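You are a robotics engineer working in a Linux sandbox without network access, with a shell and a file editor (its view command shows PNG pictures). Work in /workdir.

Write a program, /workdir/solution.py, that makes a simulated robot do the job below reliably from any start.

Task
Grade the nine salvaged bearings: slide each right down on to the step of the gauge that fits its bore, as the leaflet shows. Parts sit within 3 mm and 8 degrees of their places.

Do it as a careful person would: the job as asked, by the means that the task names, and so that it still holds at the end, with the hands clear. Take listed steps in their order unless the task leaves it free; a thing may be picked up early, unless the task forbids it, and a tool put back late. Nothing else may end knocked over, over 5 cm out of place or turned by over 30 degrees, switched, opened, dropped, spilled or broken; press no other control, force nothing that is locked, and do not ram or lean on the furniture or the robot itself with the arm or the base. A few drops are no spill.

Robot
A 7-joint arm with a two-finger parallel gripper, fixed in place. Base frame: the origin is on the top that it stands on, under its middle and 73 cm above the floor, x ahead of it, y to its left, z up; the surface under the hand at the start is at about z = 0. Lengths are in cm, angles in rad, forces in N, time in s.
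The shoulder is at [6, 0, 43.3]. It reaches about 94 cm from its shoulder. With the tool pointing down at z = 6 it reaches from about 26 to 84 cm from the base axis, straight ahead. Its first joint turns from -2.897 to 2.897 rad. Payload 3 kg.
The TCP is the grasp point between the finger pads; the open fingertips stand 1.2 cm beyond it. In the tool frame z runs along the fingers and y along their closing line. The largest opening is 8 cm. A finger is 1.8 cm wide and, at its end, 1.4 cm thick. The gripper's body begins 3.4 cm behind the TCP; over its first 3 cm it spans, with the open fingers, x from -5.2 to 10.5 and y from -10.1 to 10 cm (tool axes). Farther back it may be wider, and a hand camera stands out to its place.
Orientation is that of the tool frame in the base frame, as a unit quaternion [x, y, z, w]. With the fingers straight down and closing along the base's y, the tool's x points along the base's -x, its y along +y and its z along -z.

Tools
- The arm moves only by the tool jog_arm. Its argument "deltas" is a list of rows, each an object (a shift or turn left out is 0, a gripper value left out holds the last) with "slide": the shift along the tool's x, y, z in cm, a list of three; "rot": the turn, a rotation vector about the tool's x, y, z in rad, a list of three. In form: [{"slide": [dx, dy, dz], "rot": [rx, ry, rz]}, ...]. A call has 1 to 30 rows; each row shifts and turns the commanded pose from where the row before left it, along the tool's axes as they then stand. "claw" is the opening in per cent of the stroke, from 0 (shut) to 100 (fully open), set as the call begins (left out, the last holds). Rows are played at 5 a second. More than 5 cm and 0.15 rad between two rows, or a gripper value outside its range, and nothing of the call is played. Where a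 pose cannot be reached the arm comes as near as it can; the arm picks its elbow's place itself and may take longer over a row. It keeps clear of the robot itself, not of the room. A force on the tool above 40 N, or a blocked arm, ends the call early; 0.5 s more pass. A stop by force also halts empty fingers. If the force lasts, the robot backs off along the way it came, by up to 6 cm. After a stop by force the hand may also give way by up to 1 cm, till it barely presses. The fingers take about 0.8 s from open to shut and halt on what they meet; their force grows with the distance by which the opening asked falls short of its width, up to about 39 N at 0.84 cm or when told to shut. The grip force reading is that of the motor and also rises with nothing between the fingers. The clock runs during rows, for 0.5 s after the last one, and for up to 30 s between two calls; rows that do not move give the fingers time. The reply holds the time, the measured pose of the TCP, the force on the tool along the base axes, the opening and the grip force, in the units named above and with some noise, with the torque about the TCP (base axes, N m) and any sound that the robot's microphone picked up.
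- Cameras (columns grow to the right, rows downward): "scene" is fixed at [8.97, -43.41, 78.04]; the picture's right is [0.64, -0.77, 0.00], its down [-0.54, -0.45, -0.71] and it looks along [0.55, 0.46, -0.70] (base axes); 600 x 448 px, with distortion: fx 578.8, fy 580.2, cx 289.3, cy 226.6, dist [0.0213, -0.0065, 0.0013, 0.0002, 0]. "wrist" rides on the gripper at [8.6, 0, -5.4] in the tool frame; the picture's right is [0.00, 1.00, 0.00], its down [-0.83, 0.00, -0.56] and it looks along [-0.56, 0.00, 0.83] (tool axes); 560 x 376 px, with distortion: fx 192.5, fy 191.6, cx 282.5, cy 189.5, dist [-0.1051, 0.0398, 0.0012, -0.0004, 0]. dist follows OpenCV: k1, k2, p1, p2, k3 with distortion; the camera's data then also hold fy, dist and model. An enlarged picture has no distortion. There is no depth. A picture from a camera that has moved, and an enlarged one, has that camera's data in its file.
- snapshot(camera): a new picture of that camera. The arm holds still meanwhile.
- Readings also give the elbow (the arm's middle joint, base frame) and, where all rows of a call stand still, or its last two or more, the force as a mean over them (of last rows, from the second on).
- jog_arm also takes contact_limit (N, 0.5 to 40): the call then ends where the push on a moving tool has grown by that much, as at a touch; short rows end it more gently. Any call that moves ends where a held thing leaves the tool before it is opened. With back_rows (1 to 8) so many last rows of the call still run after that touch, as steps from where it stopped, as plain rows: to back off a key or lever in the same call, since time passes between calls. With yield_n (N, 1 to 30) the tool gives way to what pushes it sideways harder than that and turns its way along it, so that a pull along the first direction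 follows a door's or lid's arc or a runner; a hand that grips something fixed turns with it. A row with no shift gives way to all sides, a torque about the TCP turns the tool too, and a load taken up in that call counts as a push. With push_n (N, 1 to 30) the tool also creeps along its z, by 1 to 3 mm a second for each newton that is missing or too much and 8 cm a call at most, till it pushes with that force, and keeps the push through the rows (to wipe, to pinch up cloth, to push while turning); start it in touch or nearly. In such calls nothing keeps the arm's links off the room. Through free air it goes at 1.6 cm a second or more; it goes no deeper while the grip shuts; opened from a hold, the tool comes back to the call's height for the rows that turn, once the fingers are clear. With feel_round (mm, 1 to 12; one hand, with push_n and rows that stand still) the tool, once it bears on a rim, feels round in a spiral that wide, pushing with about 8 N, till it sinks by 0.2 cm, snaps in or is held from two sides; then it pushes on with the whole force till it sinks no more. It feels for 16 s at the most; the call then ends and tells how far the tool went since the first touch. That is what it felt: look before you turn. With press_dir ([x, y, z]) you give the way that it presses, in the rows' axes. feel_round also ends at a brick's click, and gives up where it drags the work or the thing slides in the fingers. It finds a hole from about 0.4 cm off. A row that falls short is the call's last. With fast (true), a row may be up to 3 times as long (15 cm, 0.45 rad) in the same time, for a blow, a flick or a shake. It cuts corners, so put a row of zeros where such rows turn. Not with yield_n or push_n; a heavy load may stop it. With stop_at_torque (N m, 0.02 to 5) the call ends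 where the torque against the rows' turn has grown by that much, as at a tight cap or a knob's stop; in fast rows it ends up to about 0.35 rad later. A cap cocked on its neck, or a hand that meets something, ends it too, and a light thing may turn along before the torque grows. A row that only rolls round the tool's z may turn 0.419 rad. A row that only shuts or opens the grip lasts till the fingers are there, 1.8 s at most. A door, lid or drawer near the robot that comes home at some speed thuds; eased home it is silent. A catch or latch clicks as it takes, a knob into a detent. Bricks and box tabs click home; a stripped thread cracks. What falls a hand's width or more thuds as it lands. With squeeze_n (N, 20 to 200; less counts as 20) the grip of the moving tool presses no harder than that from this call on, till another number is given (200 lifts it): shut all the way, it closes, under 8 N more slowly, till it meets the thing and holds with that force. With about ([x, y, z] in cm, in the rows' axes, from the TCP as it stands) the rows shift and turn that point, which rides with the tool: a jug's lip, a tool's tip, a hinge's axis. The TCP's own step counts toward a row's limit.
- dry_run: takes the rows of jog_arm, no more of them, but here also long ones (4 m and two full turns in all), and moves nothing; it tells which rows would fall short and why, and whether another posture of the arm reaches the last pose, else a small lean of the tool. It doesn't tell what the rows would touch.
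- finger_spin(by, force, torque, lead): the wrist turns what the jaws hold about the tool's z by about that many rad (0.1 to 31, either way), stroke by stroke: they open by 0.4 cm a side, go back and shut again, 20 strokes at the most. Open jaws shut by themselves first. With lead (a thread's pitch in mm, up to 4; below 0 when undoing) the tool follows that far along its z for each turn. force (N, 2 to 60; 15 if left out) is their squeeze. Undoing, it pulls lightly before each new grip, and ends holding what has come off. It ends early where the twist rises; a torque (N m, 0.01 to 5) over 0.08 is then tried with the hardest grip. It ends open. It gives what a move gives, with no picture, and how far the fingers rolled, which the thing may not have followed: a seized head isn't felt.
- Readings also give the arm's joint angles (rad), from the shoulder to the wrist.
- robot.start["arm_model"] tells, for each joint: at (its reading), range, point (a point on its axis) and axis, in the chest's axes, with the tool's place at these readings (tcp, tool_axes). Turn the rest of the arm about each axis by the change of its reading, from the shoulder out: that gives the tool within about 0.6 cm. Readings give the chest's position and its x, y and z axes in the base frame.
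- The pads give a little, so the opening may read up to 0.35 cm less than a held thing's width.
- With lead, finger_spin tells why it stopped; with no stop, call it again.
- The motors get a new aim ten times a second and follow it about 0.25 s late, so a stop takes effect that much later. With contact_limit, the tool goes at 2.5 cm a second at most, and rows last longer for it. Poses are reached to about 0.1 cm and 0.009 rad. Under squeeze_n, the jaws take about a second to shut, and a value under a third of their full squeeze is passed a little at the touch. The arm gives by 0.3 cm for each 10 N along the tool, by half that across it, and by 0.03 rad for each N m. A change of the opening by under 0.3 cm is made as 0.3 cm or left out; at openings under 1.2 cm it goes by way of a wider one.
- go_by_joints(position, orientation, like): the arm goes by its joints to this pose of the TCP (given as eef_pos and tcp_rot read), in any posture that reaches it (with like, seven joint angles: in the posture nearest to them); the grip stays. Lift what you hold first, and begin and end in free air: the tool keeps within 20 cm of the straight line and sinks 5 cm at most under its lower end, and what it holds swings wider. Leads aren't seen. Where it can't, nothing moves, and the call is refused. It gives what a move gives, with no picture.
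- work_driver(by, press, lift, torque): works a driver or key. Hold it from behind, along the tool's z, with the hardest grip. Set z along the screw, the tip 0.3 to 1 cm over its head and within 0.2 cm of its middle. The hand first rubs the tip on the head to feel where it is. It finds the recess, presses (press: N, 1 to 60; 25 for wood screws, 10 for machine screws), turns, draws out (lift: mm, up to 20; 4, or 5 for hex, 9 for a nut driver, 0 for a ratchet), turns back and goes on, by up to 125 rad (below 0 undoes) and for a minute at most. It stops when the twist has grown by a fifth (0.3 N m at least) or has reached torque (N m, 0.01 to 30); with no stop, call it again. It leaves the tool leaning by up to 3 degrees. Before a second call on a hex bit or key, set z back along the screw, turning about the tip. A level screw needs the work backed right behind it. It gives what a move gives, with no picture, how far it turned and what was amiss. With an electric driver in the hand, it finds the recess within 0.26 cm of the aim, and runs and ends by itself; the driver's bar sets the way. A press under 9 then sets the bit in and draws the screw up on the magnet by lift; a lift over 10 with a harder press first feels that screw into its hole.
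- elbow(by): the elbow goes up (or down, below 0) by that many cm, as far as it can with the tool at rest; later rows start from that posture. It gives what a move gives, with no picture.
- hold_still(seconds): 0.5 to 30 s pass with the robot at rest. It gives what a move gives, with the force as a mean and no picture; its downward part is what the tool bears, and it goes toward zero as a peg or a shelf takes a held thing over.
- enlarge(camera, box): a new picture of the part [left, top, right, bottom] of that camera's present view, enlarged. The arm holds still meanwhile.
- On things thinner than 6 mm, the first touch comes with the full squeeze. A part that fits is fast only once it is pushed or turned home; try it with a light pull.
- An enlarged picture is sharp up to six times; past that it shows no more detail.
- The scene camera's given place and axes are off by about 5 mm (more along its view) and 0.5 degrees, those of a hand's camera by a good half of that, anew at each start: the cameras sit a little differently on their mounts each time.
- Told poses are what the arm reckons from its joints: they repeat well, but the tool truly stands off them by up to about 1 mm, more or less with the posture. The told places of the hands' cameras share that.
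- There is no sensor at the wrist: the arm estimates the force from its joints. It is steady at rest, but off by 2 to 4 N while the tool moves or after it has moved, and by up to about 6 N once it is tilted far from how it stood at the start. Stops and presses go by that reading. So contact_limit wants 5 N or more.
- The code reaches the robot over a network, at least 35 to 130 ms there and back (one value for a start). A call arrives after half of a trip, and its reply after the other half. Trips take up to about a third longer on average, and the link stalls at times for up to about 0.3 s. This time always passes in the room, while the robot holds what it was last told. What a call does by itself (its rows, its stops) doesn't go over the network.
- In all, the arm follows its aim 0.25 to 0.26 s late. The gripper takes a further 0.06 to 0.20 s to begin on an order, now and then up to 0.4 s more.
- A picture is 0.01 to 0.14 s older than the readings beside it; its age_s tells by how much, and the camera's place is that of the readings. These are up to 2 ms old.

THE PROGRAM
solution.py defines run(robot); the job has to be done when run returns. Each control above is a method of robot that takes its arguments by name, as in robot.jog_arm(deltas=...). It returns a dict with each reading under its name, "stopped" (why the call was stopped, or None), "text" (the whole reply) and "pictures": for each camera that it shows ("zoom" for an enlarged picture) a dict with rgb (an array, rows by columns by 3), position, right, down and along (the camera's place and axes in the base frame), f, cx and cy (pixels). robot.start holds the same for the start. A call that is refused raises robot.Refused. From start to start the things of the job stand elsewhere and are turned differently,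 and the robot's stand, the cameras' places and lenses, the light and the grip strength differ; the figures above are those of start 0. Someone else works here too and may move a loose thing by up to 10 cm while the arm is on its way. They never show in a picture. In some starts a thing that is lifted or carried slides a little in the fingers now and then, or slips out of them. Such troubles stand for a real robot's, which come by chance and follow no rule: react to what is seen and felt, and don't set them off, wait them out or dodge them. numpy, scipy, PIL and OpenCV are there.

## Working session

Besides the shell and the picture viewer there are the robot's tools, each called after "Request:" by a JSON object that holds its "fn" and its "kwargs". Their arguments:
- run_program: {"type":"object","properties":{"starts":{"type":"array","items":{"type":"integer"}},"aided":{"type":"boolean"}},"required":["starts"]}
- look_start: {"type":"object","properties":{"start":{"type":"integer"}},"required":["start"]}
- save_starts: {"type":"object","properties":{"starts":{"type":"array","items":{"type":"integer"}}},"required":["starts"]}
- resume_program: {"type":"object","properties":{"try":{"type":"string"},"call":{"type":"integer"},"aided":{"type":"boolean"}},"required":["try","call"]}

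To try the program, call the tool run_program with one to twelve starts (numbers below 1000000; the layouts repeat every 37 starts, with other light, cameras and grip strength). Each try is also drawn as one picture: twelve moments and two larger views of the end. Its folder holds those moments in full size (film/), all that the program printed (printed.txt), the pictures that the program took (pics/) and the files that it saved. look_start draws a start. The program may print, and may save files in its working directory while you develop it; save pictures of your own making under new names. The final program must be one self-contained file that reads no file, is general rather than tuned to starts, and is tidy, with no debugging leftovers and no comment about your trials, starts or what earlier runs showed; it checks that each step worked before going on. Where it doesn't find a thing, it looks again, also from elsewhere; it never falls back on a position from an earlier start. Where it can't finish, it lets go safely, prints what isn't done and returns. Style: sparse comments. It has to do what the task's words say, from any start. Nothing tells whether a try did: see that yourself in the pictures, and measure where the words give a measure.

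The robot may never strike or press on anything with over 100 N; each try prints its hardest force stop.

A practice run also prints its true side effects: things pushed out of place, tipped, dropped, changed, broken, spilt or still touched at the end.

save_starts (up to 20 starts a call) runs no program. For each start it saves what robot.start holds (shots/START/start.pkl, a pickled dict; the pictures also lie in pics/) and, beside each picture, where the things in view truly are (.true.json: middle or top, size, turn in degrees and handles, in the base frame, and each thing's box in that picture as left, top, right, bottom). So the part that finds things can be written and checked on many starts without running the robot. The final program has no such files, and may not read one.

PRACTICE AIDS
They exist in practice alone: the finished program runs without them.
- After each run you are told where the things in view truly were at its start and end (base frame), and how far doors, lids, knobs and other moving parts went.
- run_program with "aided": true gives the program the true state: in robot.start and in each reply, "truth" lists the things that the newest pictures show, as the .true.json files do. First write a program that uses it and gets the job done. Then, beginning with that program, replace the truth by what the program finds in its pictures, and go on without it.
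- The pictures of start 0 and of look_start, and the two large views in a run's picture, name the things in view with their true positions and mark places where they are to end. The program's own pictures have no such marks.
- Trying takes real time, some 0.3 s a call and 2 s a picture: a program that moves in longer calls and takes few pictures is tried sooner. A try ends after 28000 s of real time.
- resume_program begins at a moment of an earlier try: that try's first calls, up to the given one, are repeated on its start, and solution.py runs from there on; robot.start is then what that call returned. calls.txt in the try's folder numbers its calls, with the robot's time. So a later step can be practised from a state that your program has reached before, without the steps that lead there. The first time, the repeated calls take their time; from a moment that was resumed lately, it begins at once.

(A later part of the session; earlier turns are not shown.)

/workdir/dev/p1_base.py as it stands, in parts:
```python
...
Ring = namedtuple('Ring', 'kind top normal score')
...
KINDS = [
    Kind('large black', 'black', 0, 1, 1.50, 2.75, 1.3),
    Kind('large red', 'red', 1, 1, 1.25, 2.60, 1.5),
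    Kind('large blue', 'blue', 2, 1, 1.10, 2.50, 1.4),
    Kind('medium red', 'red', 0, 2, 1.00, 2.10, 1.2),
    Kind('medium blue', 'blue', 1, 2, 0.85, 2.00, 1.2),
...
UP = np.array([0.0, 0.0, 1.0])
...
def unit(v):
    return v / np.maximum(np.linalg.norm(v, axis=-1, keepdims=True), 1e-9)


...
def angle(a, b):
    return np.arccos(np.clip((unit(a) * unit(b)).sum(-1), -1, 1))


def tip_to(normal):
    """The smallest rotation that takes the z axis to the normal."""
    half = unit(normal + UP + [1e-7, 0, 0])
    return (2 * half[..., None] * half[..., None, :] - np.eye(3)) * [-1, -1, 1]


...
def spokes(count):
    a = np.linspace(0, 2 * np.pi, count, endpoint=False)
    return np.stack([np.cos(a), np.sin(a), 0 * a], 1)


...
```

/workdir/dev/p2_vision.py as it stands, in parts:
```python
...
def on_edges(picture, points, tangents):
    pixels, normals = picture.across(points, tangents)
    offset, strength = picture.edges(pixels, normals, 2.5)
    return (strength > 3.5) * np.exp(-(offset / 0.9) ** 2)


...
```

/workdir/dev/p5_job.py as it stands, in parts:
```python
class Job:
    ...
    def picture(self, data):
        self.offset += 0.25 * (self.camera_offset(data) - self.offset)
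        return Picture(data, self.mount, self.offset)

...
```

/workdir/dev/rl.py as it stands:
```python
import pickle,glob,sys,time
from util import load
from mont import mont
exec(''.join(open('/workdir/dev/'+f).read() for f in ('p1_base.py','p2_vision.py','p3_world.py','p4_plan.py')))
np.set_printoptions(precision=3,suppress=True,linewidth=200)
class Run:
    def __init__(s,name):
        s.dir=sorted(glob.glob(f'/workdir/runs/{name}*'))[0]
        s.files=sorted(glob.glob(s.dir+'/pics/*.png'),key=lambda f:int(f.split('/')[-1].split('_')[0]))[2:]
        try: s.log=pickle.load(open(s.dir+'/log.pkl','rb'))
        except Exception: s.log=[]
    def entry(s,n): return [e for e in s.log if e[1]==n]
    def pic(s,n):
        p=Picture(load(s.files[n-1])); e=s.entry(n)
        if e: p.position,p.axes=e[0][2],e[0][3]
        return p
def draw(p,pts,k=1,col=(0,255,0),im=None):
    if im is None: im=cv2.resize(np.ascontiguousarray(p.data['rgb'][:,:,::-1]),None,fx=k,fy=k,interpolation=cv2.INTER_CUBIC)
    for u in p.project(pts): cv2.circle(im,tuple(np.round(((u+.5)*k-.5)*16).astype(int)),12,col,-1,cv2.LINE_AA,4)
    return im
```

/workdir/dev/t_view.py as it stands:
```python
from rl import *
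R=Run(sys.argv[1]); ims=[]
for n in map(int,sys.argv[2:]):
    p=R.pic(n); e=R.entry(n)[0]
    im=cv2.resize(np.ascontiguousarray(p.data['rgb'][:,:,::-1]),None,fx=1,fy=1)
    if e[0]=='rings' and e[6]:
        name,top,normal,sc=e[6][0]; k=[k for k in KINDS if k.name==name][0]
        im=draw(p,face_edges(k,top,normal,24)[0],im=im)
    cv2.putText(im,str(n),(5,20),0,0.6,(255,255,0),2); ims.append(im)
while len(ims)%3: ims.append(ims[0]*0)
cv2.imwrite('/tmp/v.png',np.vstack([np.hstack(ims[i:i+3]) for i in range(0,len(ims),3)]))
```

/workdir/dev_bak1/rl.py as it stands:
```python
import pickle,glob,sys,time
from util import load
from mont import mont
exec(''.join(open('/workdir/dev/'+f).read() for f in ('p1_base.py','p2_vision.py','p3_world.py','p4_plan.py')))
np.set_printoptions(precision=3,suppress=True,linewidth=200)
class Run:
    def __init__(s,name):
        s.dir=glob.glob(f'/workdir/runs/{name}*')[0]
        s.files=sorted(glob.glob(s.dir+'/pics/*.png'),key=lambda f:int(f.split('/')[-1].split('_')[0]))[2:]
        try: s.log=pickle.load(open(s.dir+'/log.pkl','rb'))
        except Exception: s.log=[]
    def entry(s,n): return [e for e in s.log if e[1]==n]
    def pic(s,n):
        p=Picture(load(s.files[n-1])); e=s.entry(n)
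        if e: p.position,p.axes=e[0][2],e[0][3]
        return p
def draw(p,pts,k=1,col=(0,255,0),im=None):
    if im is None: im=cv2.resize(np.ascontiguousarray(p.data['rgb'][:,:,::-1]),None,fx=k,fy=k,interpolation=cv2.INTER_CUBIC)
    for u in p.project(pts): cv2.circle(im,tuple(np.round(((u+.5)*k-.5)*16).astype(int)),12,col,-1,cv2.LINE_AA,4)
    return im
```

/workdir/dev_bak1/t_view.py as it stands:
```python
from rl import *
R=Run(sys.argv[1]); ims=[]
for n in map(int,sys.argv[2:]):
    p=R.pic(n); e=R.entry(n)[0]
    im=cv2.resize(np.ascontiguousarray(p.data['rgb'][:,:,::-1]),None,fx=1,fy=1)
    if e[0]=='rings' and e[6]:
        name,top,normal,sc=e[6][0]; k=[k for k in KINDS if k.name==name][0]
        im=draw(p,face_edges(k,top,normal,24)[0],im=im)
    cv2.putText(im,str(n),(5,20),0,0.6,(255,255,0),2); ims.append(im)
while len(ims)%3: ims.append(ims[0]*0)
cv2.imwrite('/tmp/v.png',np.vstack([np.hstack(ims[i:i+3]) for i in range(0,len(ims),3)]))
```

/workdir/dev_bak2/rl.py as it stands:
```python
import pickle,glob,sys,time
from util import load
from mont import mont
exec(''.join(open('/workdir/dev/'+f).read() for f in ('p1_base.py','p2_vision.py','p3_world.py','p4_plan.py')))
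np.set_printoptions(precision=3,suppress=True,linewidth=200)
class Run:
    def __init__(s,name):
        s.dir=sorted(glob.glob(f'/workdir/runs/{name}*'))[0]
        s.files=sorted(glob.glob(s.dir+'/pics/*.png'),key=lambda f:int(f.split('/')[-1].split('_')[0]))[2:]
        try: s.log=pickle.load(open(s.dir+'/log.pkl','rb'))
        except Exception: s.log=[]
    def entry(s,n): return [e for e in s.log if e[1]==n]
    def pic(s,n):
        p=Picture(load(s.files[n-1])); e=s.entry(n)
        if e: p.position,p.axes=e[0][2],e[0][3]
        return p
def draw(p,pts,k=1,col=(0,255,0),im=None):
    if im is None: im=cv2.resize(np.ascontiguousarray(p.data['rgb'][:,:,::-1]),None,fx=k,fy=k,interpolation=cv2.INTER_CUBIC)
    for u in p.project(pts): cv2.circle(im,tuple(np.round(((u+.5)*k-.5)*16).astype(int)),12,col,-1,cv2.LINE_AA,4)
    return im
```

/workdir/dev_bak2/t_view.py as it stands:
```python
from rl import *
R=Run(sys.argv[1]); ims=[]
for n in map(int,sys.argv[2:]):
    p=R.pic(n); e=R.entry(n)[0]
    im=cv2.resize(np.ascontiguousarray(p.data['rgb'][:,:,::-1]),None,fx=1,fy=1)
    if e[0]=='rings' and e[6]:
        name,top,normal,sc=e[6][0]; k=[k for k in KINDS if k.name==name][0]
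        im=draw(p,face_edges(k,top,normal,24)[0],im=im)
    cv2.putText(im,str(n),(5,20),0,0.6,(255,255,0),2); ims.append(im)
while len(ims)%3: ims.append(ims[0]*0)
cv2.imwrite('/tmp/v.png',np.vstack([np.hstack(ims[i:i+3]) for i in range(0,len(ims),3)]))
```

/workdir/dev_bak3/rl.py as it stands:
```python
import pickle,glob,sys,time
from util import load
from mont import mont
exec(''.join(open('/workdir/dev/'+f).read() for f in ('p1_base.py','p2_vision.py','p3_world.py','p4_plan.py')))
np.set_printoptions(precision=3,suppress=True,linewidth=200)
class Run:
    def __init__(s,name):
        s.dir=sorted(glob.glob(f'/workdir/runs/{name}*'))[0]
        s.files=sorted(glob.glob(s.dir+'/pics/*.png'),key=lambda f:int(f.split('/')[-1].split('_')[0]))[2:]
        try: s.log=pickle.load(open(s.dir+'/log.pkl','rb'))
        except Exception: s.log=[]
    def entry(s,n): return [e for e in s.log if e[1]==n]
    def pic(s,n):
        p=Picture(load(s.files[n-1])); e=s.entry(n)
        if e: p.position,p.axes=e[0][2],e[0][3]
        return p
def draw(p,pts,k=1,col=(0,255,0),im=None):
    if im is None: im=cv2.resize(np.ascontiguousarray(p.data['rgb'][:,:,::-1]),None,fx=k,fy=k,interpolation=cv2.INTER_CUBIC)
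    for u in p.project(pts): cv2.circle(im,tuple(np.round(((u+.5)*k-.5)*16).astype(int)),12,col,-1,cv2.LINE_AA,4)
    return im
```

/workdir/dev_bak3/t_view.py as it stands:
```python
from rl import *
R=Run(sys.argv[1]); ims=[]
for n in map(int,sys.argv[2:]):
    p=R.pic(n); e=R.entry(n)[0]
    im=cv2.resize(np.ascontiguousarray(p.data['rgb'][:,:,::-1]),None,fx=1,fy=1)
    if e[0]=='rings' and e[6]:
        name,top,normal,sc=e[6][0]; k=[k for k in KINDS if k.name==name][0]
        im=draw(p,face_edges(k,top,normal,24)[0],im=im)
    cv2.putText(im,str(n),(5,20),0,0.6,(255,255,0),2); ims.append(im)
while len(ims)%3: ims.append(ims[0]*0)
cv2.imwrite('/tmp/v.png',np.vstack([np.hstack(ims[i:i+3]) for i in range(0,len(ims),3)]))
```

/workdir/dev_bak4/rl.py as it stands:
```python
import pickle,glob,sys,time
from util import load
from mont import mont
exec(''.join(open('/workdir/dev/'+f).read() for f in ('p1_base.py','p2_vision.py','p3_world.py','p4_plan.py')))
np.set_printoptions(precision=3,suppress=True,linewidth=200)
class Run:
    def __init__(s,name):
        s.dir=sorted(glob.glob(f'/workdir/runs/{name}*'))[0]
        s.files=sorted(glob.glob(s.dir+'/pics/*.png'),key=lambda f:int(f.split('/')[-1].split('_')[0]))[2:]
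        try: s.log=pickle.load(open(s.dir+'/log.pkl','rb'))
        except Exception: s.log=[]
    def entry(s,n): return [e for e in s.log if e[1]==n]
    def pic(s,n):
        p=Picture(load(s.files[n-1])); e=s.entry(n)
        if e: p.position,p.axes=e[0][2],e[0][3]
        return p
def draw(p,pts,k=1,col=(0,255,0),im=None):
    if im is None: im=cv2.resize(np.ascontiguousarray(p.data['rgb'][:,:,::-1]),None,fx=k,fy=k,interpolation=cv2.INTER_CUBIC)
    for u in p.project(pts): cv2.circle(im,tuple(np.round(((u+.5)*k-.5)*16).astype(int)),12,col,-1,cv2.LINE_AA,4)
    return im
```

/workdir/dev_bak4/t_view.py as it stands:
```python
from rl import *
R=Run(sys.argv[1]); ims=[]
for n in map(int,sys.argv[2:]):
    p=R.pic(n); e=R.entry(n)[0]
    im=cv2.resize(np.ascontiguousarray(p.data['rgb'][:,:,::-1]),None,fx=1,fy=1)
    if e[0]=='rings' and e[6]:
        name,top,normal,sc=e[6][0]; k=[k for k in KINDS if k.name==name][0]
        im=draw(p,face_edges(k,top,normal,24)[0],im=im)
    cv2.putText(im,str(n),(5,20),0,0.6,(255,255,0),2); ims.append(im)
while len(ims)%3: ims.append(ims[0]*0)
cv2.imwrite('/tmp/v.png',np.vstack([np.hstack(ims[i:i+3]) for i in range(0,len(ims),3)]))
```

View /tmp/v.png

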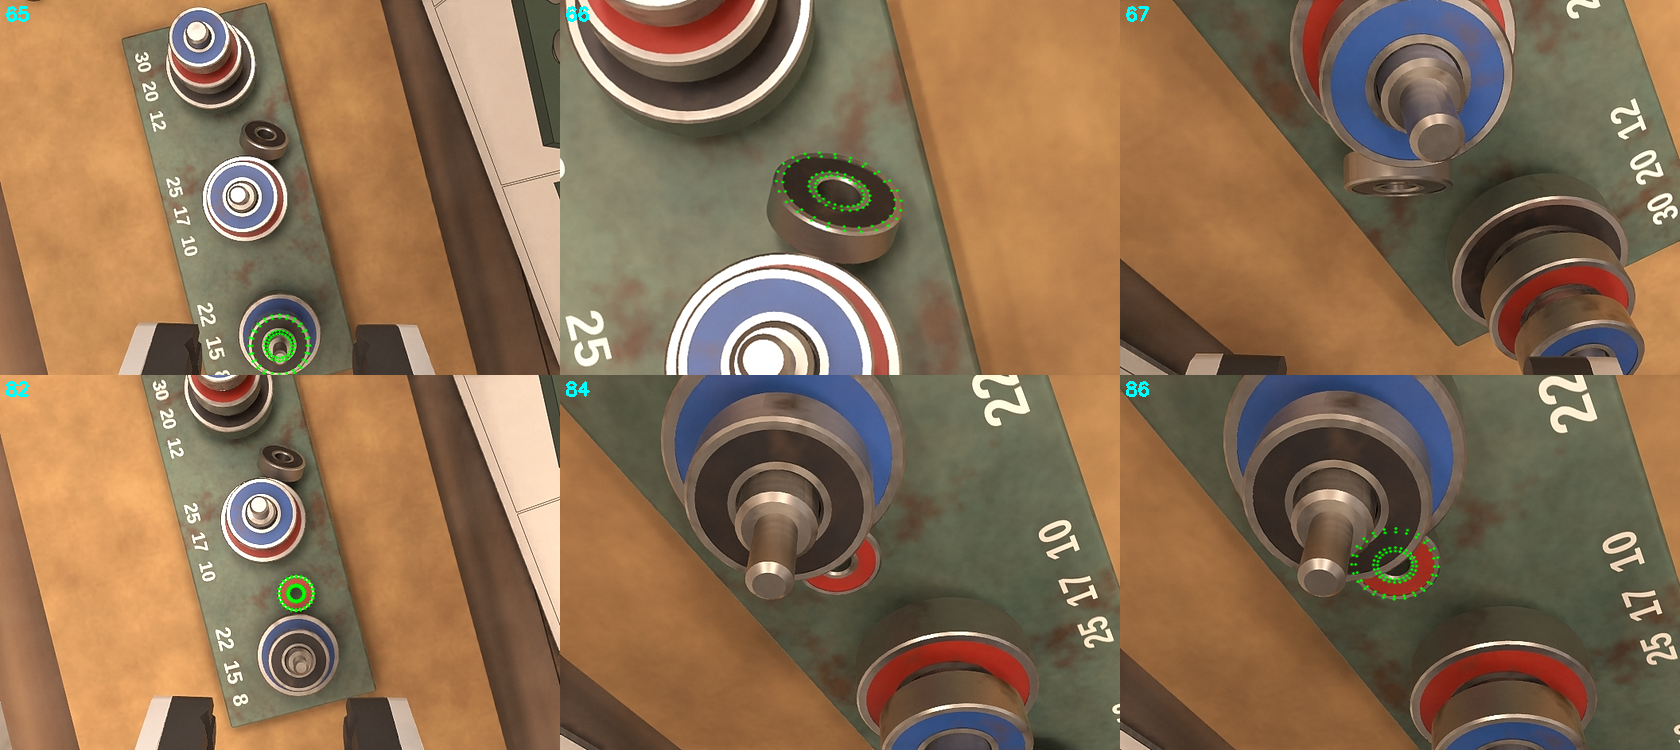

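```bash
cd /workdir/dev; grep -n -B12 -A6 "its post is not" ../runs/019_start73/printed.txt | cut -c1-200 | head -60; echo; grep -n -B8 -A8 "not where it was seen" ../runs/019_start60/printed.txt | cut -c1-200 | head -70
```

```text
190-   NOTE pick small black local [4.48 1.44 3.39] tilt 6 score 0.91
191-  [ 838 13.2] go: cost 4.4 opt [-180.   -5.    0.    0.] at [57.56  2.94 12.17] q [-0.26  0.58  0.29  2.16 -0.26  0.63 -2.91] plan-q [-0.31  0.03  0.29 -0.01 -0.27  0.02  0.19]
192-  [ 845 2.4] find_rings: #58 doubt
193-        small black 0.54 c [57.71  2.97  3.46] tilt 1.6 ERR [ 0.11 -0.03  0.16]/180
194-  [ 871 7.9] go: cost 3.5 opt [-180.  -10.    0.    0.] at [57.7   2.95 12.3 ] q [-0.25  0.57  0.29  2.17 -0.27  0.61 -2.9 ] plan-q [-0.31  0.02  0.28 -0.   -0.28  0.02  0.2 ]
195-  [ 878 2.1] find_rings: #59 doubt
196-        small black 0.54 c [57.54  2.98  3.24] tilt 0.4 ERR [-0.06 -0.02 -0.06]/180
197-  [ 898 0.9] find_rings: #60 doubt
198-        small black 0.95 c [57.54  2.98 11.02] tilt 0.4 ERR [ 0.04 -0.02  0.02]/180
199-  [ 898 0.9] measure_held: top [0.18 0.01 0.61] pitch -10.2 roll 0.4 w 2.88
200-  [ 904 0.4] go: cost 0.2 opt [-180.    0.] at [43.59  2.03 12.92] q [-0.31  0.32  0.3   2.64 -0.28  0.39 -2.89] plan-q [-0.37  0.02  0.3  -0.01 -0.29  0.02  0.2 ]
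201-  [ 906 0.1] locate_post: #61 post 1 shift [-0.05 -0.03  0.02] score 0.45
202:small black bearing: its post is not where it was seen
203-  [ 911 0.5] go: cost 0.6 opt [150.   0.] at [40.72 -5.35  8.6 ] q [-0.41  0.44  0.18  2.68 -0.17  0.2  -2.69] plan-q [-0.17  0.01  0.1   0.   -0.28 -0.    0.21]
204-  [ 927 0.9] find_plate: ('#None', ('ERR', array([ 0.62, -0.75, -0.57])), 0.81)
205-  [ 928 0.4] find_plate: ('#None', ('ERR', array([-0.38, -0.12,  0.  ])), 0.7)
206-  [ 936 0.4] go: cost 0.9 opt [ 0. 35.  3.] at [59.78  1.49 32.54] q [ 0.42  0.51 -0.48  1.66  0.19  1.64 -0.12] plan-q [ 0.4   0.05 -0.48 -0.01  0.17  0.02 -0.14]
207-  [ 938 0.5] find_plate: ('#62', ('ERR', array([-0.12, -0.12,  0.57])), 0.73)
208-  [ 940 0.1] locate_post: #63 post 0 shift [0.3  0.12 0.16] score 0.41
--
235-  [1025 0.3] go: cost 0.6 opt [-15.  35.   3.] at [ 54.5  -11.61  19.52] q [ 0.05  0.58 -0.31  1.89  0.17  1.32 -0.1 ] plan-q [ 0.29  0.03 -0.32 -0.    0.16  0.01 -0.12]
236-  [1032 2.6] find_rings: #77 doubt
237-        small black 0.92 c [ 48.86 -10.17   1.65] tilt 0.9 ERR [-0.04 -0.07 -0.05]/180
238-   NOTE pick small black local [  6.17 -16.85   1.65] tilt 0 score 0.92
239-  [1041 2.7] go: cost 0.2 opt [-15.  35.   0.   0.] at [ 48.84 -10.14  10.65] q [ 0.05  0.65 -0.28  2.08  0.22  1.06 -0.13] plan-q [ 0.29  0.02 -0.28 -0.    0.2   0.02 -0.14]
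240-  [1044 0.5] find_rings: #78 doubt
241-        small black 0.90 c [ 48.85 -10.16   1.7 ] tilt 0.9 ERR [-0.05 -0.06 -0.  ]/180
242-  [1063 0.7] find_rings: #79 doubt
243-        small black 0.90 c [ 48.93 -10.24   9.38] tilt 0.3 ERR [-0.07 -0.04 -0.02]/180
244-  [1063 0.7] measure_held: top [-0.51 -0.02  0.6 ] pitch 35.0 roll 0.3 w 2.91
245-  [1067 0.4] go: cost 0.2 opt [15.  0.] at [58.59  8.31 13.15] q [ 0.29  0.77 -0.13  1.72  0.05  1.27 -0.13] plan-q [ 0.11  0.   -0.13  0.    0.09 -0.   -0.06]
246-  [1069 0.1] locate_post: #80 post 1 shift [0.41 0.03 0.01] score 0.08
247:small black bearing: its post is not where it was seen
248-  [1074 0.7] go: cost 0.4 opt [30.  0.] at [54.23 -2.52  8.81] q [ 0.23  0.73 -0.19  1.97 -0.16  1.   -0.36] plan-q [ 0.14  0.01 -0.14  0.01  0.11 -0.02 -0.08]
249-    STOP jog_arm stopped in row 15: the force on the tool changed by as much as was asked; the commanded po [50.74, -4.54, 5.52] [2.0, 0.2, -0.1] 2.91
250-    EXTRA {'stopped in row 15': "the force on the tool changed by as much as was asked; the commanded pose now lies on the row's line, as far along as the tool got"}
251-  [1098 1.0] find_plate: ('#None', ('ERR', array([ 0.62, -0.75, -0.57])), 0.81)
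252-  [1100 0.4] find_plate: ('#None', ('ERR', array([-0.38, -0.12,  0.  ])), 0.7)
253-  [1105 0.4] go: cost 0.6 opt [15. 35.  3.] at [61.    8.73 32.53] q [ 0.29  0.52 -0.14  1.58  0.    1.65 -0.11] plan-q [ 0.11  0.   -0.14  0.    0.05 -0.   -0.04]

196-  [ 866 0.3] go: cost 0.2 opt [60.  0.] at [32.07 43.47 12.84] q [ 1.3   0.73 -0.28  1.83  0.19  1.22 -0.14] plan-q [ 0.26  0.03 -0.28 -0.01  0.19  0.02 -0.13]
197-small blue bearing: NOTE dropped at [-7.41  0.59 13.78]
198-  [ 876 0.3] go: cost 0.5 opt [60. 35.  3.] at [33.66 50.35 19.61] q [ 1.28  0.77 -0.27  1.53  0.18  1.47 -0.1 ] plan-q [ 0.22  0.01 -0.27  0.01  0.17  0.   -0.12]
199-  [ 882 2.4] find_rings: #58 doubt
200-        small blue 0.71 c [32.5  43.94  4.28] tilt 35.6 ERR [ 0.3   0.54 -0.02]/135
201-   NOTE pick small blue local [-4.02  1.6   4.28] tilt 36 score 0.71
202-  [ 896 3.9] go: cost 2.6 opt [60. 30.  0.  0.] at [32.18 43.36 13.02] q [ 1.25  0.48 -0.16  2.39  0.35  0.19 -0.28] plan-q [ 0.22  0.01 -0.16 -0.01  0.36  0.02 -0.27]
203-  [ 905 2.4] find_rings: #59 doubt
204:small blue bearing: it is not where it was seen
205-  [ 909 0.3] go: cost 0.7 opt [60. 35.  3.] at [35.18 48.63 19.59] q [ 1.27  0.76 -0.29  1.57  0.17  1.45 -0.13] plan-q [ 0.24  0.02 -0.29  0.    0.18  0.01 -0.12]
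206-  [ 917 2.4] find_rings: #60 doubt
207-        small blue 0.72 c [32.46 44.02  4.26] tilt 39.5 ERR [ 0.26  0.62 -0.04]/135
208-   NOTE pick small blue local [-3.99  1.67  4.26] tilt 39 score 0.72
209-  [ 930 3.8] go: cost 3.3 opt [75. 45.  0.  0.] at [32.26 43.35 12.99] q [ 1.34  0.52 -0.27  2.28  0.17  0.46 -0.35] plan-q [ 0.28  0.02 -0.24 -0.01  0.27  0.01 -0.18]
210-  [ 934 2.4] find_rings: #61 doubt
211:small blue bearing: it is not where it was seen
212-  [ 938 0.4] go: cost 0.7 opt [60. 35.  3.] at [35.21 48.65 19.56] q [ 1.27  0.76 -0.29  1.57  0.17  1.46 -0.13] plan-q [ 0.24  0.02 -0.29  0.    0.18  0.01 -0.12]
213-  [ 941 1.9] find_rings: #62 doubt
214-        small blue 0.74 c [32.44 44.01  4.3 ] tilt 38.6 ERR [ 0.24  0.61 -0.  ]/135
215-   NOTE pick small blue local [-4.01  1.69  4.3 ] tilt 39 score 0.74
216-  [ 959 3.7] go: cost 3.2 opt [75. 45.  0.  0.] at [32.28 43.25 13.08] q [ 1.33  0.51 -0.27  2.27  0.18  0.48 -0.37] plan-q [ 0.27  0.02 -0.24 -0.    0.27  0.01 -0.19]
217-  [ 965 2.2] find_rings: #63 doubt
218:small blue bearing: it is not where it was seen
219-  [ 969 0.3] go: cost 0.7 opt [60. 35.  3.] at [35.19 48.81 19.48] q [ 1.27  0.77 -0.29  1.56  0.17  1.46 -0.13] plan-q [ 0.24  0.03 -0.29 -0.01  0.18  0.01 -0.12]
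220-  [ 976 2.7] find_rings: #64 doubt
221-        small blue 0.73 c [32.47 44.01  4.35] tilt 37.8 ERR [0.27 0.61 0.05]/135
222-   NOTE pick small blue local [-4.    1.66  4.35] tilt 38 score 0.73
223-  [ 992 4.8] go: cost 3.2 opt [75. 45.  0.  0.] at [32.24 43.32 13.06] q [ 1.34  0.52 -0.28  2.26  0.18  0.5  -0.36] plan-q [ 0.28  0.02 -0.25 -0.    0.28  0.01 -0.19]
224-  [ 998 2.4] find_rings: #65 doubt
225:small blue bearing: it is not where it was seen
226-  [1002 0.3] go: cost 0.7 opt [60. 35.  3.] at [35.18 48.69 19.56] q [ 1.28  0.76 -0.3   1.56  0.18  1.46 -0.13] plan-q [ 0.24  0.02 -0.3  -0.    0.18  0.01 -0.11]
227-  [1007 2.5] find_rings: #66 doubt
228-        small blue 0.73 c [32.45 43.99  4.12] tilt 38.1 ERR [ 0.25  0.59 -0.18]/135
229-   NOTE pick small blue local [-4.03  1.66  4.12] tilt 38 score 0.73
230-  [1019 4.0] go: cost 3.2 opt [75. 45.  0.  0.] at [32.2  43.34 12.86] q [ 1.36  0.52 -0.29  2.26  0.16  0.49 -0.35] plan-q [ 0.29  0.02 -0.26 -0.    0.28  0.01 -0.2 ]
231-  [1024 2.7] find_rings: #67 doubt
232:small blue bearing: it is not where it was seen
233-  [1024 50.2] grade: ======== small blue False [32.2, 43.4, 4.3]
234-  [1039 3.6] go: cost 1.3 opt [-135.   20.    0.    0.] at [58.58 58.07 10.54] q [ 0.63  1.11  0.24  1.33 -0.49  0.4  -2.8 ] plan-q [-0.21  0.03  0.26 -0.02 -0.47  0.04  0.27]
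235-  [1041 0.6] find_rings: #68 doubt
236-        small black 0.90 c [58.44 58.02  1.67] tilt 0.5 ERR [ 0.04  0.02 -0.03]/0
237-  [1056 0.5] find_rings: #69 doubt
238-        small black 0.87 c [58.39 58.04  9.46] tilt 0.5 ERR [-0.01  0.04  0.06]/1
239-  [1056 0.5] measure_held: top [-0.35 -0.    0.54] pitch 19.8 roll -0.2 w 2.91
240-  [1067 0.4] go: cost 0.5 opt [60.  0.] at [39.27 51.6  12.9 ] q [ 1.29  0.85 -0.34  1.61  0.27  1.08 -0.2 ] plan-q [ 0.28  0.04 -0.34 -0.01  0.29  0.02 -0.17]
--
446-        small red 0.93 c [42.08 51.92 10.18] tilt 0.1 ERR [0.08 0.02 0.08]/180
447-  [1834 0.6] measure_held: top [-0.54  0.    0.6 ] pitch 4.7 roll 0.2 w 2.32
448-  [1849 0.7] find_rings: #144 doubt
449-        small red 0.83 c [42.13 51.98  7.94] tilt 0.2 ERR [ 0.03 -0.02  0.04]/180
450-  [1849 31.8] grade: ======== small red True [42.1, 52.0, 7.9]
451-   NOTE pick small blue local [-4.33  1.7   3.96] tilt 17 score 0.74
452-  [1890 25.6] go: cost 4.6 opt [75.   5.  57.3  0.   0. ] at [32.28 43.77 12.61] q [ 1.37  0.53 -0.3   2.26  0.3   0.46 -0.48] plan-q [ 0.32  0.03 -0.29 -0.01  0.34  0.01 -0.25]
453-  [1895 2.4] find_rings: #145 doubt
454:small blue bearing: it is not where it was seen
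455-  [1899 0.3] go: cost 0.7 opt [60. 35.  3.] at [35.14 48.64 19.6 ] q [ 1.33  0.78 -0.36  1.56  0.22  1.47 -0.16] plan-q [ 0.29  0.04 -0.36 -0.01  0.23  0.02 -0.15]
456-  [1903 2.2] find_rings: #146 doubt
457-        small blue 0.74 c [32.44 44.03  4.24] tilt 38.5 ERR [ 0.24  0.63 -0.06]/135
458-   NOTE pick small blue local [-4.    1.7   4.24] tilt 38 score 0.74
459-  [1913 4.0] go: cost 3.3 opt [75. 45.  0.  0.] at [32.28 43.37 12.85] q [ 1.4   0.53 -0.33  2.26  0.27  0.5  -0.45] plan-q [ 0.34  0.03 -0.3  -0.01  0.35  0.02 -0.25]
460-  [1916 2.5] find_rings: #147 doubt
461:small blue bearing: it is not where it was seen
462-  [1921 0.4] go: cost 0.7 opt [60. 35.  3.] at [35.23 48.66 19.61] q [ 1.33  0.78 -0.37  1.56  0.22  1.47 -0.16] plan-q [ 0.3   0.04 -0.37 -0.    0.23  0.02 -0.15]
463-  [1925 2.3] find_rings: #148 doubt
464-        small blue 0.73 c [32.45 44.05  4.38] tilt 39.0 ERR [0.25 0.65 0.08]/135
465-   NOTE pick small blue local [-3.98  1.7   4.38] tilt 39 score 0.73
466-  [1936 4.1] go: cost 3.2 opt [75. 45.  0.  0.] at [32.29 43.37 13.09] q [ 1.41  0.52 -0.33  2.27  0.27  0.48 -0.43] plan-q [ 0.35  0.03 -0.31 -0.    0.34  0.01 -0.24]
467-  [1940 2.4] find_rings: #149 doubt
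468:small blue bearing: it is not where it was seen
469-  [1943 0.3] go: cost 0.7 opt [60. 35.  3.] at [35.22 48.7  19.47] q [ 1.35  0.79 -0.39  1.55  0.23  1.48 -0.17] plan-q [ 0.31  0.05 -0.39 -0.01  0.24  0.03 -0.16]
```

```bash
cd /workdir/dev; python t_view.py 019_start60 58 59 61; cp /tmp/v.png /tmp/v1.png; python t_view.py 019_start73 58 60 61; python -c "
import cv2,numpy as np
cv2.imwrite('/tmp/v.png',np.vstack([cv2.imread('/tmp/v1.png'),cv2.imread('/tmp/v.png')]))"
```

```text
(no output)
```

View /tmp/v.png

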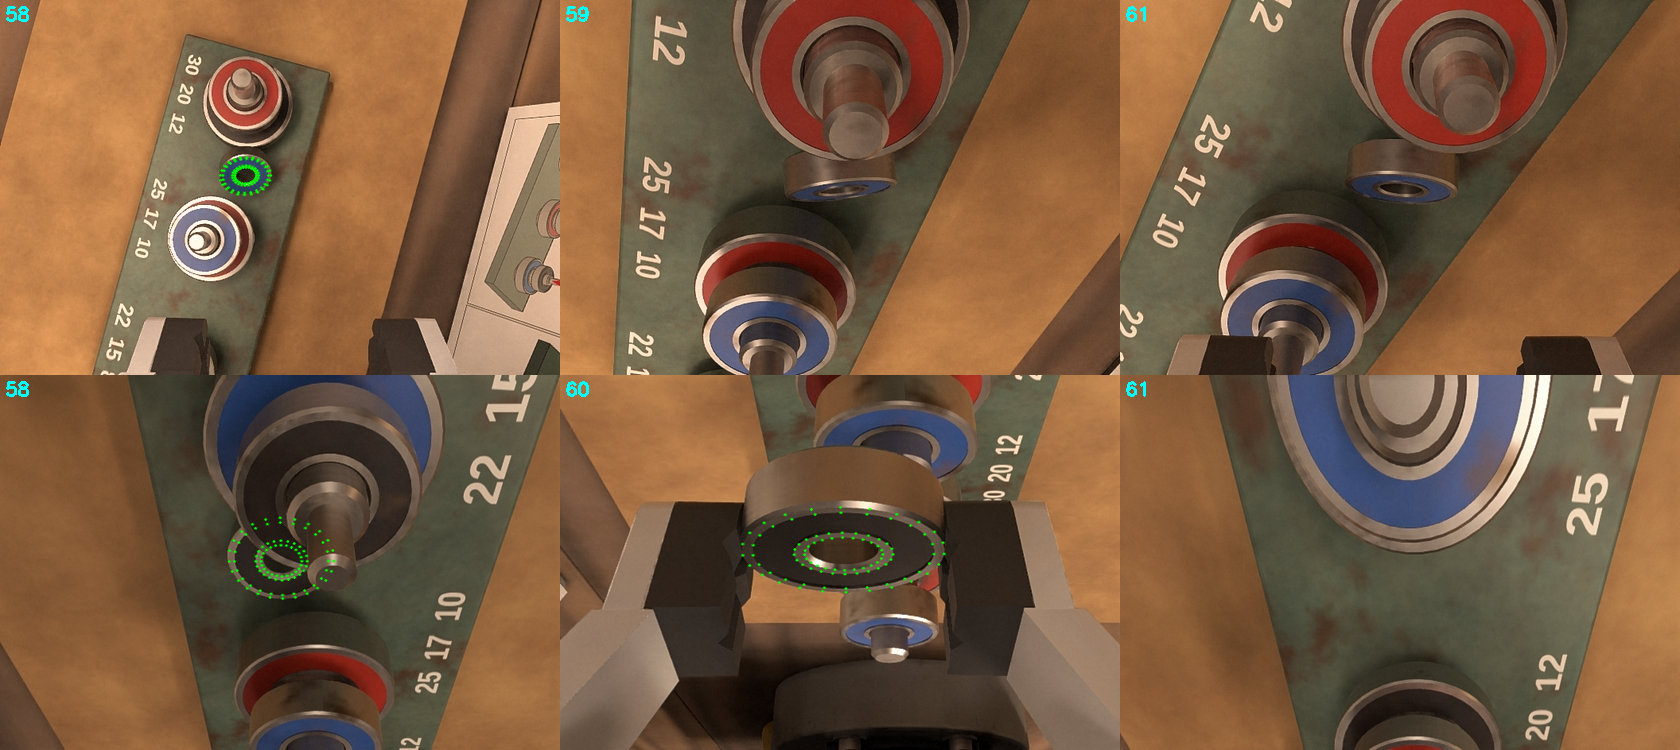

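```bash
cd /workdir/dev; cat > t_wall.py <<'E'
from rl import *
import glob
def wall(picture, ring):
    out = spokes(48) @ tip_to(ring.normal).T
    rim = ring.top - (ring.kind.width - 0.06) * ring.normal + ring.kind.outer * out
    seen = (out * unit(picture.position - rim)).sum(1) > 0.15
    if not seen.any(): return 0.0
    return (on_edges(picture, rim, np.cross(ring.normal, out)) * seen).sum() / 24
rows=[]
for d in sorted(glob.glob('/workdir/runs/01[6-9]_*')):
    R=Run(d.split('/')[-1])
    for e in R.log:
        if e[0]!='rings': continue
        by={}
        for name,top,normal,sc in e[6]: by.setdefault(name,[]).append((top,normal,sc))
        p=None
        for name,c in by.items():
            t=e[7].get(name+' bearing')
            if t is None: continue
            k=[k for k in KINDS if k.name==name][0]
            c=[x for x in c if np.linalg.norm(x[0]-t['centre'])<2.5]
            if len(c)<2: continue
            if max(angle(c[0][1],x[1]) for x in c)<0.3: continue
            if p is None: p=R.pic(e[1])
            errs=[np.linalg.norm(x[0]-k.width/2*x[1]-t['centre']) for x in c]
            ws=[wall(p,Ring(k,*x)) for x in c]
            rows.append((d[-12:],e[1],name,t['tilt'],[(round(x[2],2),round(float(np.degrees(angle(x[1],UP)))),round(w,2),round(er,2)) for x,w,er in zip(c,ws,errs)]))
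pickle.dump(rows,open('/tmp/wall.pkl','wb'))
for wgt in 0,0.1,0.2,0.3,0.5:
    bad=0
    for r in rows:
        c=r[4]; b=min(c,key=lambda x:0.1*np.radians(x[1])-x[0]-wgt*x[2])
        bad+= b[3]>min(x[3] for x in c)+0.15
    print(wgt,bad,len(rows))
for r in rows:
    c=r[4]
    if c[0][3]>min(x[3] for x in c)+0.15: print(r[:4],[tuple(map(float,x)) for x in c])
E
timeout 550 python t_wall.py 2>&1 | cut -c1-260 | tail -50
```

```text
0 37 666
0.1 20 666
0.2 22 666
0.3 21 666
0.5 26 666
('/017_start27', 12, 'small blue', 28) [(0.79, 26.0, 0.5, 0.27), (0.77, 27.0, 0.51, 0.08), (0.67, 31.0, 0.46, 0.04), (0.68, 28.0, 0.32, 0.5), (0.75, 60.0, 0.0, 0.72), (0.74, 60.0, 0.0, 0.71), (0.6, 58.0, 0.0, 0.64), (0.52, 58.0, 0.0, 0.98)]
('/018_start30', 10, 'small red', 0) [(0.69, 6.0, 0.34, 0.82), (0.69, 6.0, 0.29, 0.98), (0.65, 5.0, 0.58, 0.52), (0.65, 42.0, 0.16, 0.9), (0.64, 43.0, 0.18, 1.08)]
('/018_start30', 13, 'medium black', 23) [(0.57, 27.0, 0.22, 1.76), (0.57, 24.0, 0.51, 0.9), (0.63, 81.0, 0.0, 1.07), (0.54, 84.0, 0.0, 1.78)]
('/018_start33', 13, 'medium black', 33) [(0.61, 34.0, 0.26, 0.93), (0.63, 34.0, 0.34, 0.87), (0.57, 87.0, 0.03, 0.74), (0.58, 88.0, 0.04, 1.13)]
('/019_start38', 10, 'small red', 0) [(0.65, 6.0, 0.2, 1.21), (0.63, 7.0, 0.12, 1.45), (0.64, 5.0, 0.62, 0.74), (0.63, 53.0, 0.12, 1.14), (0.6, 52.0, 0.16, 1.23)]
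('/019_start44', 10, 'small red', 0) [(0.7, 5.0, 0.35, 0.89), (0.7, 5.0, 0.39, 0.66), (0.69, 5.0, 0.3, 0.95), (0.7, 46.0, 0.2, 0.83), (0.67, 47.0, 0.24, 1.06)]
('/019_start46', 43, 'medium blue', 39) [(0.7, 50.0, 0.13, 0.72), (0.69, 50.0, 0.13, 0.72), (0.67, 43.0, 0.32, 0.23), (0.65, 43.0, 0.45, 0.09), (0.66, 41.0, 0.22, 0.43), (0.56, 47.0, 0.25, 1.86), (0.54, 51.0, 0.09, 1.9)]
('/019_start54', 51, 'medium black', 44) [(0.69, 41.0, 0.23, 0.73), (0.68, 47.0, 0.46, 0.19), (0.67, 48.0, 0.5, 0.13), (0.66, 41.0, 0.26, 0.78), (0.54, 40.0, 0.26, 1.52)]
('/019_start54', 77, 'small red', 0) [(0.77, 2.0, 0.67, 0.51), (0.74, 5.0, 0.72, 0.31), (0.77, 78.0, 0.07, 0.54), (0.62, 76.0, 0.06, 1.28)]
('/019_start55', 114, 'small red', 0) [(0.6, 2.0, 0.39, 1.32), (0.52, 6.0, 0.57, 0.91), (0.52, 95.0, 0.01, 1.09)]
('/019_start55', 115, 'small black', 90) [(0.69, 57.0, 0.3, 0.85), (0.72, 89.0, 0.71, 0.3), (0.7, 88.0, 0.46, 1.08)]
('/019_start55', 117, 'small red', 0) [(0.64, 5.0, 0.3, 1.3), (0.61, 3.0, 0.51, 0.45), (0.55, 2.0, 0.01, 2.41), (0.56, 86.0, 0.03, 2.22)]
('/019_start57', 36, 'medium red', 131) [(0.6, 46.0, 0.11, 0.75), (0.59, 50.0, 0.32, 0.11), (0.59, 46.0, 0.1, 0.82), (0.59, 51.0, 0.12, 0.38)]
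('/019_start60', 58, 'small blue', 135) [(0.71, 36.0, 0.2, 0.62), (0.71, 36.0, 0.22, 0.64), (0.71, 48.0, 0.32, 0.29), (0.7, 49.0, 0.3, 0.28), (0.58, 32.0, 0.22, 0.85)]
('/019_start60', 60, 'small blue', 135) [(0.72, 39.0, 0.24, 0.67), (0.72, 40.0, 0.24, 0.67), (0.74, 47.0, 0.49, 0.21), (0.71, 48.0, 0.39, 0.21), (0.59, 52.0, 0.25, 1.95)]
('/019_start60', 62, 'small blue', 135) [(0.74, 39.0, 0.19, 0.66), (0.73, 38.0, 0.19, 0.65), (0.73, 45.0, 0.39, 0.18), (0.72, 48.0, 0.37, 0.29), (0.57, 41.0, 0.12, 1.28)]
('/019_start60', 64, 'small blue', 135) [(0.73, 38.0, 0.2, 0.66), (0.73, 38.0, 0.21, 0.65), (0.71, 46.0, 0.4, 0.21), (0.71, 48.0, 0.35, 0.26), (0.61, 47.0, 0.19, 0.88)]
('/019_start60', 66, 'small blue', 135) [(0.73, 38.0, 0.21, 0.66), (0.73, 44.0, 0.51, 0.04), (0.64, 34.0, 0.19, 0.57), (0.6, 49.0, 0.19, 0.96)]
('/019_start60', 71, 'small blue', 135) [(0.75, 34.0, 0.18, 0.62), (0.77, 45.0, 0.7, 0.13), (0.75, 34.0, 0.18, 0.62), (0.76, 46.0, 0.62, 0.14)]
('/019_start60', 75, 'small blue', 135) [(0.74, 36.0, 0.22, 0.52), (0.73, 35.0, 0.23, 0.51), (0.75, 46.0, 0.46, 0.12), (0.74, 47.0, 0.42, 0.21), (0.58, 36.0, 0.25, 0.66)]
('/019_start60', 77, 'small red', 0) [(0.53, 3.0, 0.59, 1.59), (0.53, 113.0, 0.01, 0.66)]
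('/019_start60', 119, 'small blue', 135) [(0.72, 33.0, 0.24, 0.58), (0.7, 31.0, 0.15, 0.55), (0.7, 45.0, 0.4, 0.21), (0.69, 45.0, 0.41, 0.2)]
('/019_start60', 138, 'small blue', 135) [(0.74, 17.0, 0.16, 0.52), (0.74, 18.0, 0.18, 0.49), (0.76, 45.0, 0.47, 0.11), (0.7, 42.0, 0.45, 0.33)]
('/019_start60', 146, 'small blue', 135) [(0.74, 38.0, 0.19, 0.67), (0.73, 39.0, 0.19, 0.68), (0.74, 47.0, 0.43, 0.17), (0.66, 47.0, 0.52, 0.38), (0.55, 37.0, 0.22, 1.14), (0.57, 49.0, 0.16, 1.46)]
('/019_start60', 148, 'small blue', 135) [(0.73, 39.0, 0.21, 0.7), (0.73, 39.0, 0.23, 0.69), (0.73, 45.0, 0.4, 0.1), (0.73, 45.0, 0.4, 0.07), (0.59, 48.0, 0.21, 1.12)]
('/019_start60', 150, 'small blue', 135) [(0.74, 38.0, 0.18, 0.66), (0.73, 38.0, 0.2, 0.65), (0.73, 46.0, 0.48, 0.21), (0.72, 45.0, 0.43, 0.14)]
('/019_start60', 152, 'small blue', 135) [(0.72, 39.0, 0.16, 0.69), (0.72, 38.0, 0.17, 0.68), (0.72, 49.0, 0.38, 0.32), (0.72, 49.0, 0.34, 0.36)]
('/019_start61', 26, 'large red', 90) [(0.54, 30.0, 0.16, 1.19), (0.64, 91.0, 0.0, 0.09), (0.64, 91.0, 0.0, 0.1)]
('/019_start61', 36, 'large red', 90) [(0.59, 53.0, 0.04, 1.16), (0.63, 90.0, 0.64, 0.31), (0.62, 90.0, 0.68, 0.25)]
('/019_start73', 102, 'small black', 143) [(0.65, 38.0, 0.6, 0.46), (0.67, 39.0, 0.51, 0.1), (0.64, 44.0, 0.28, 0.59), (0.6, 37.0, 0.22, 0.53), (0.52, 38.0, 0.14, 1.3), (0.51, 39.0, 0.24, 1.43)]
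('/019_start73', 118, 'small black', 143) [(0.65, 38.0, 0.55, 0.56), (0.66, 40.0, 0.6, 0.23), (0.61, 43.0, 0.29, 0.68), (0.51, 40.0, 0.41, 1.4)]
('/019_start73', 121, 'small black', 143) [(0.65, 38.0, 0.59, 0.4), (0.66, 36.0, 0.55, 0.09), (0.62, 37.0, 0.54, 0.24), (0.55, 37.0, 0.27, 0.58), (0.56, 41.0, 0.32, 0.9)]
('/019_start73', 126, 'small black', 143) [(0.66, 38.0, 0.65, 0.29), (0.59, 36.0, 0.38, 1.03), (0.55, 37.0, 0.32, 0.53), (0.55, 42.0, 0.28, 0.94), (0.51, 36.0, 0.28, 0.1)]
```

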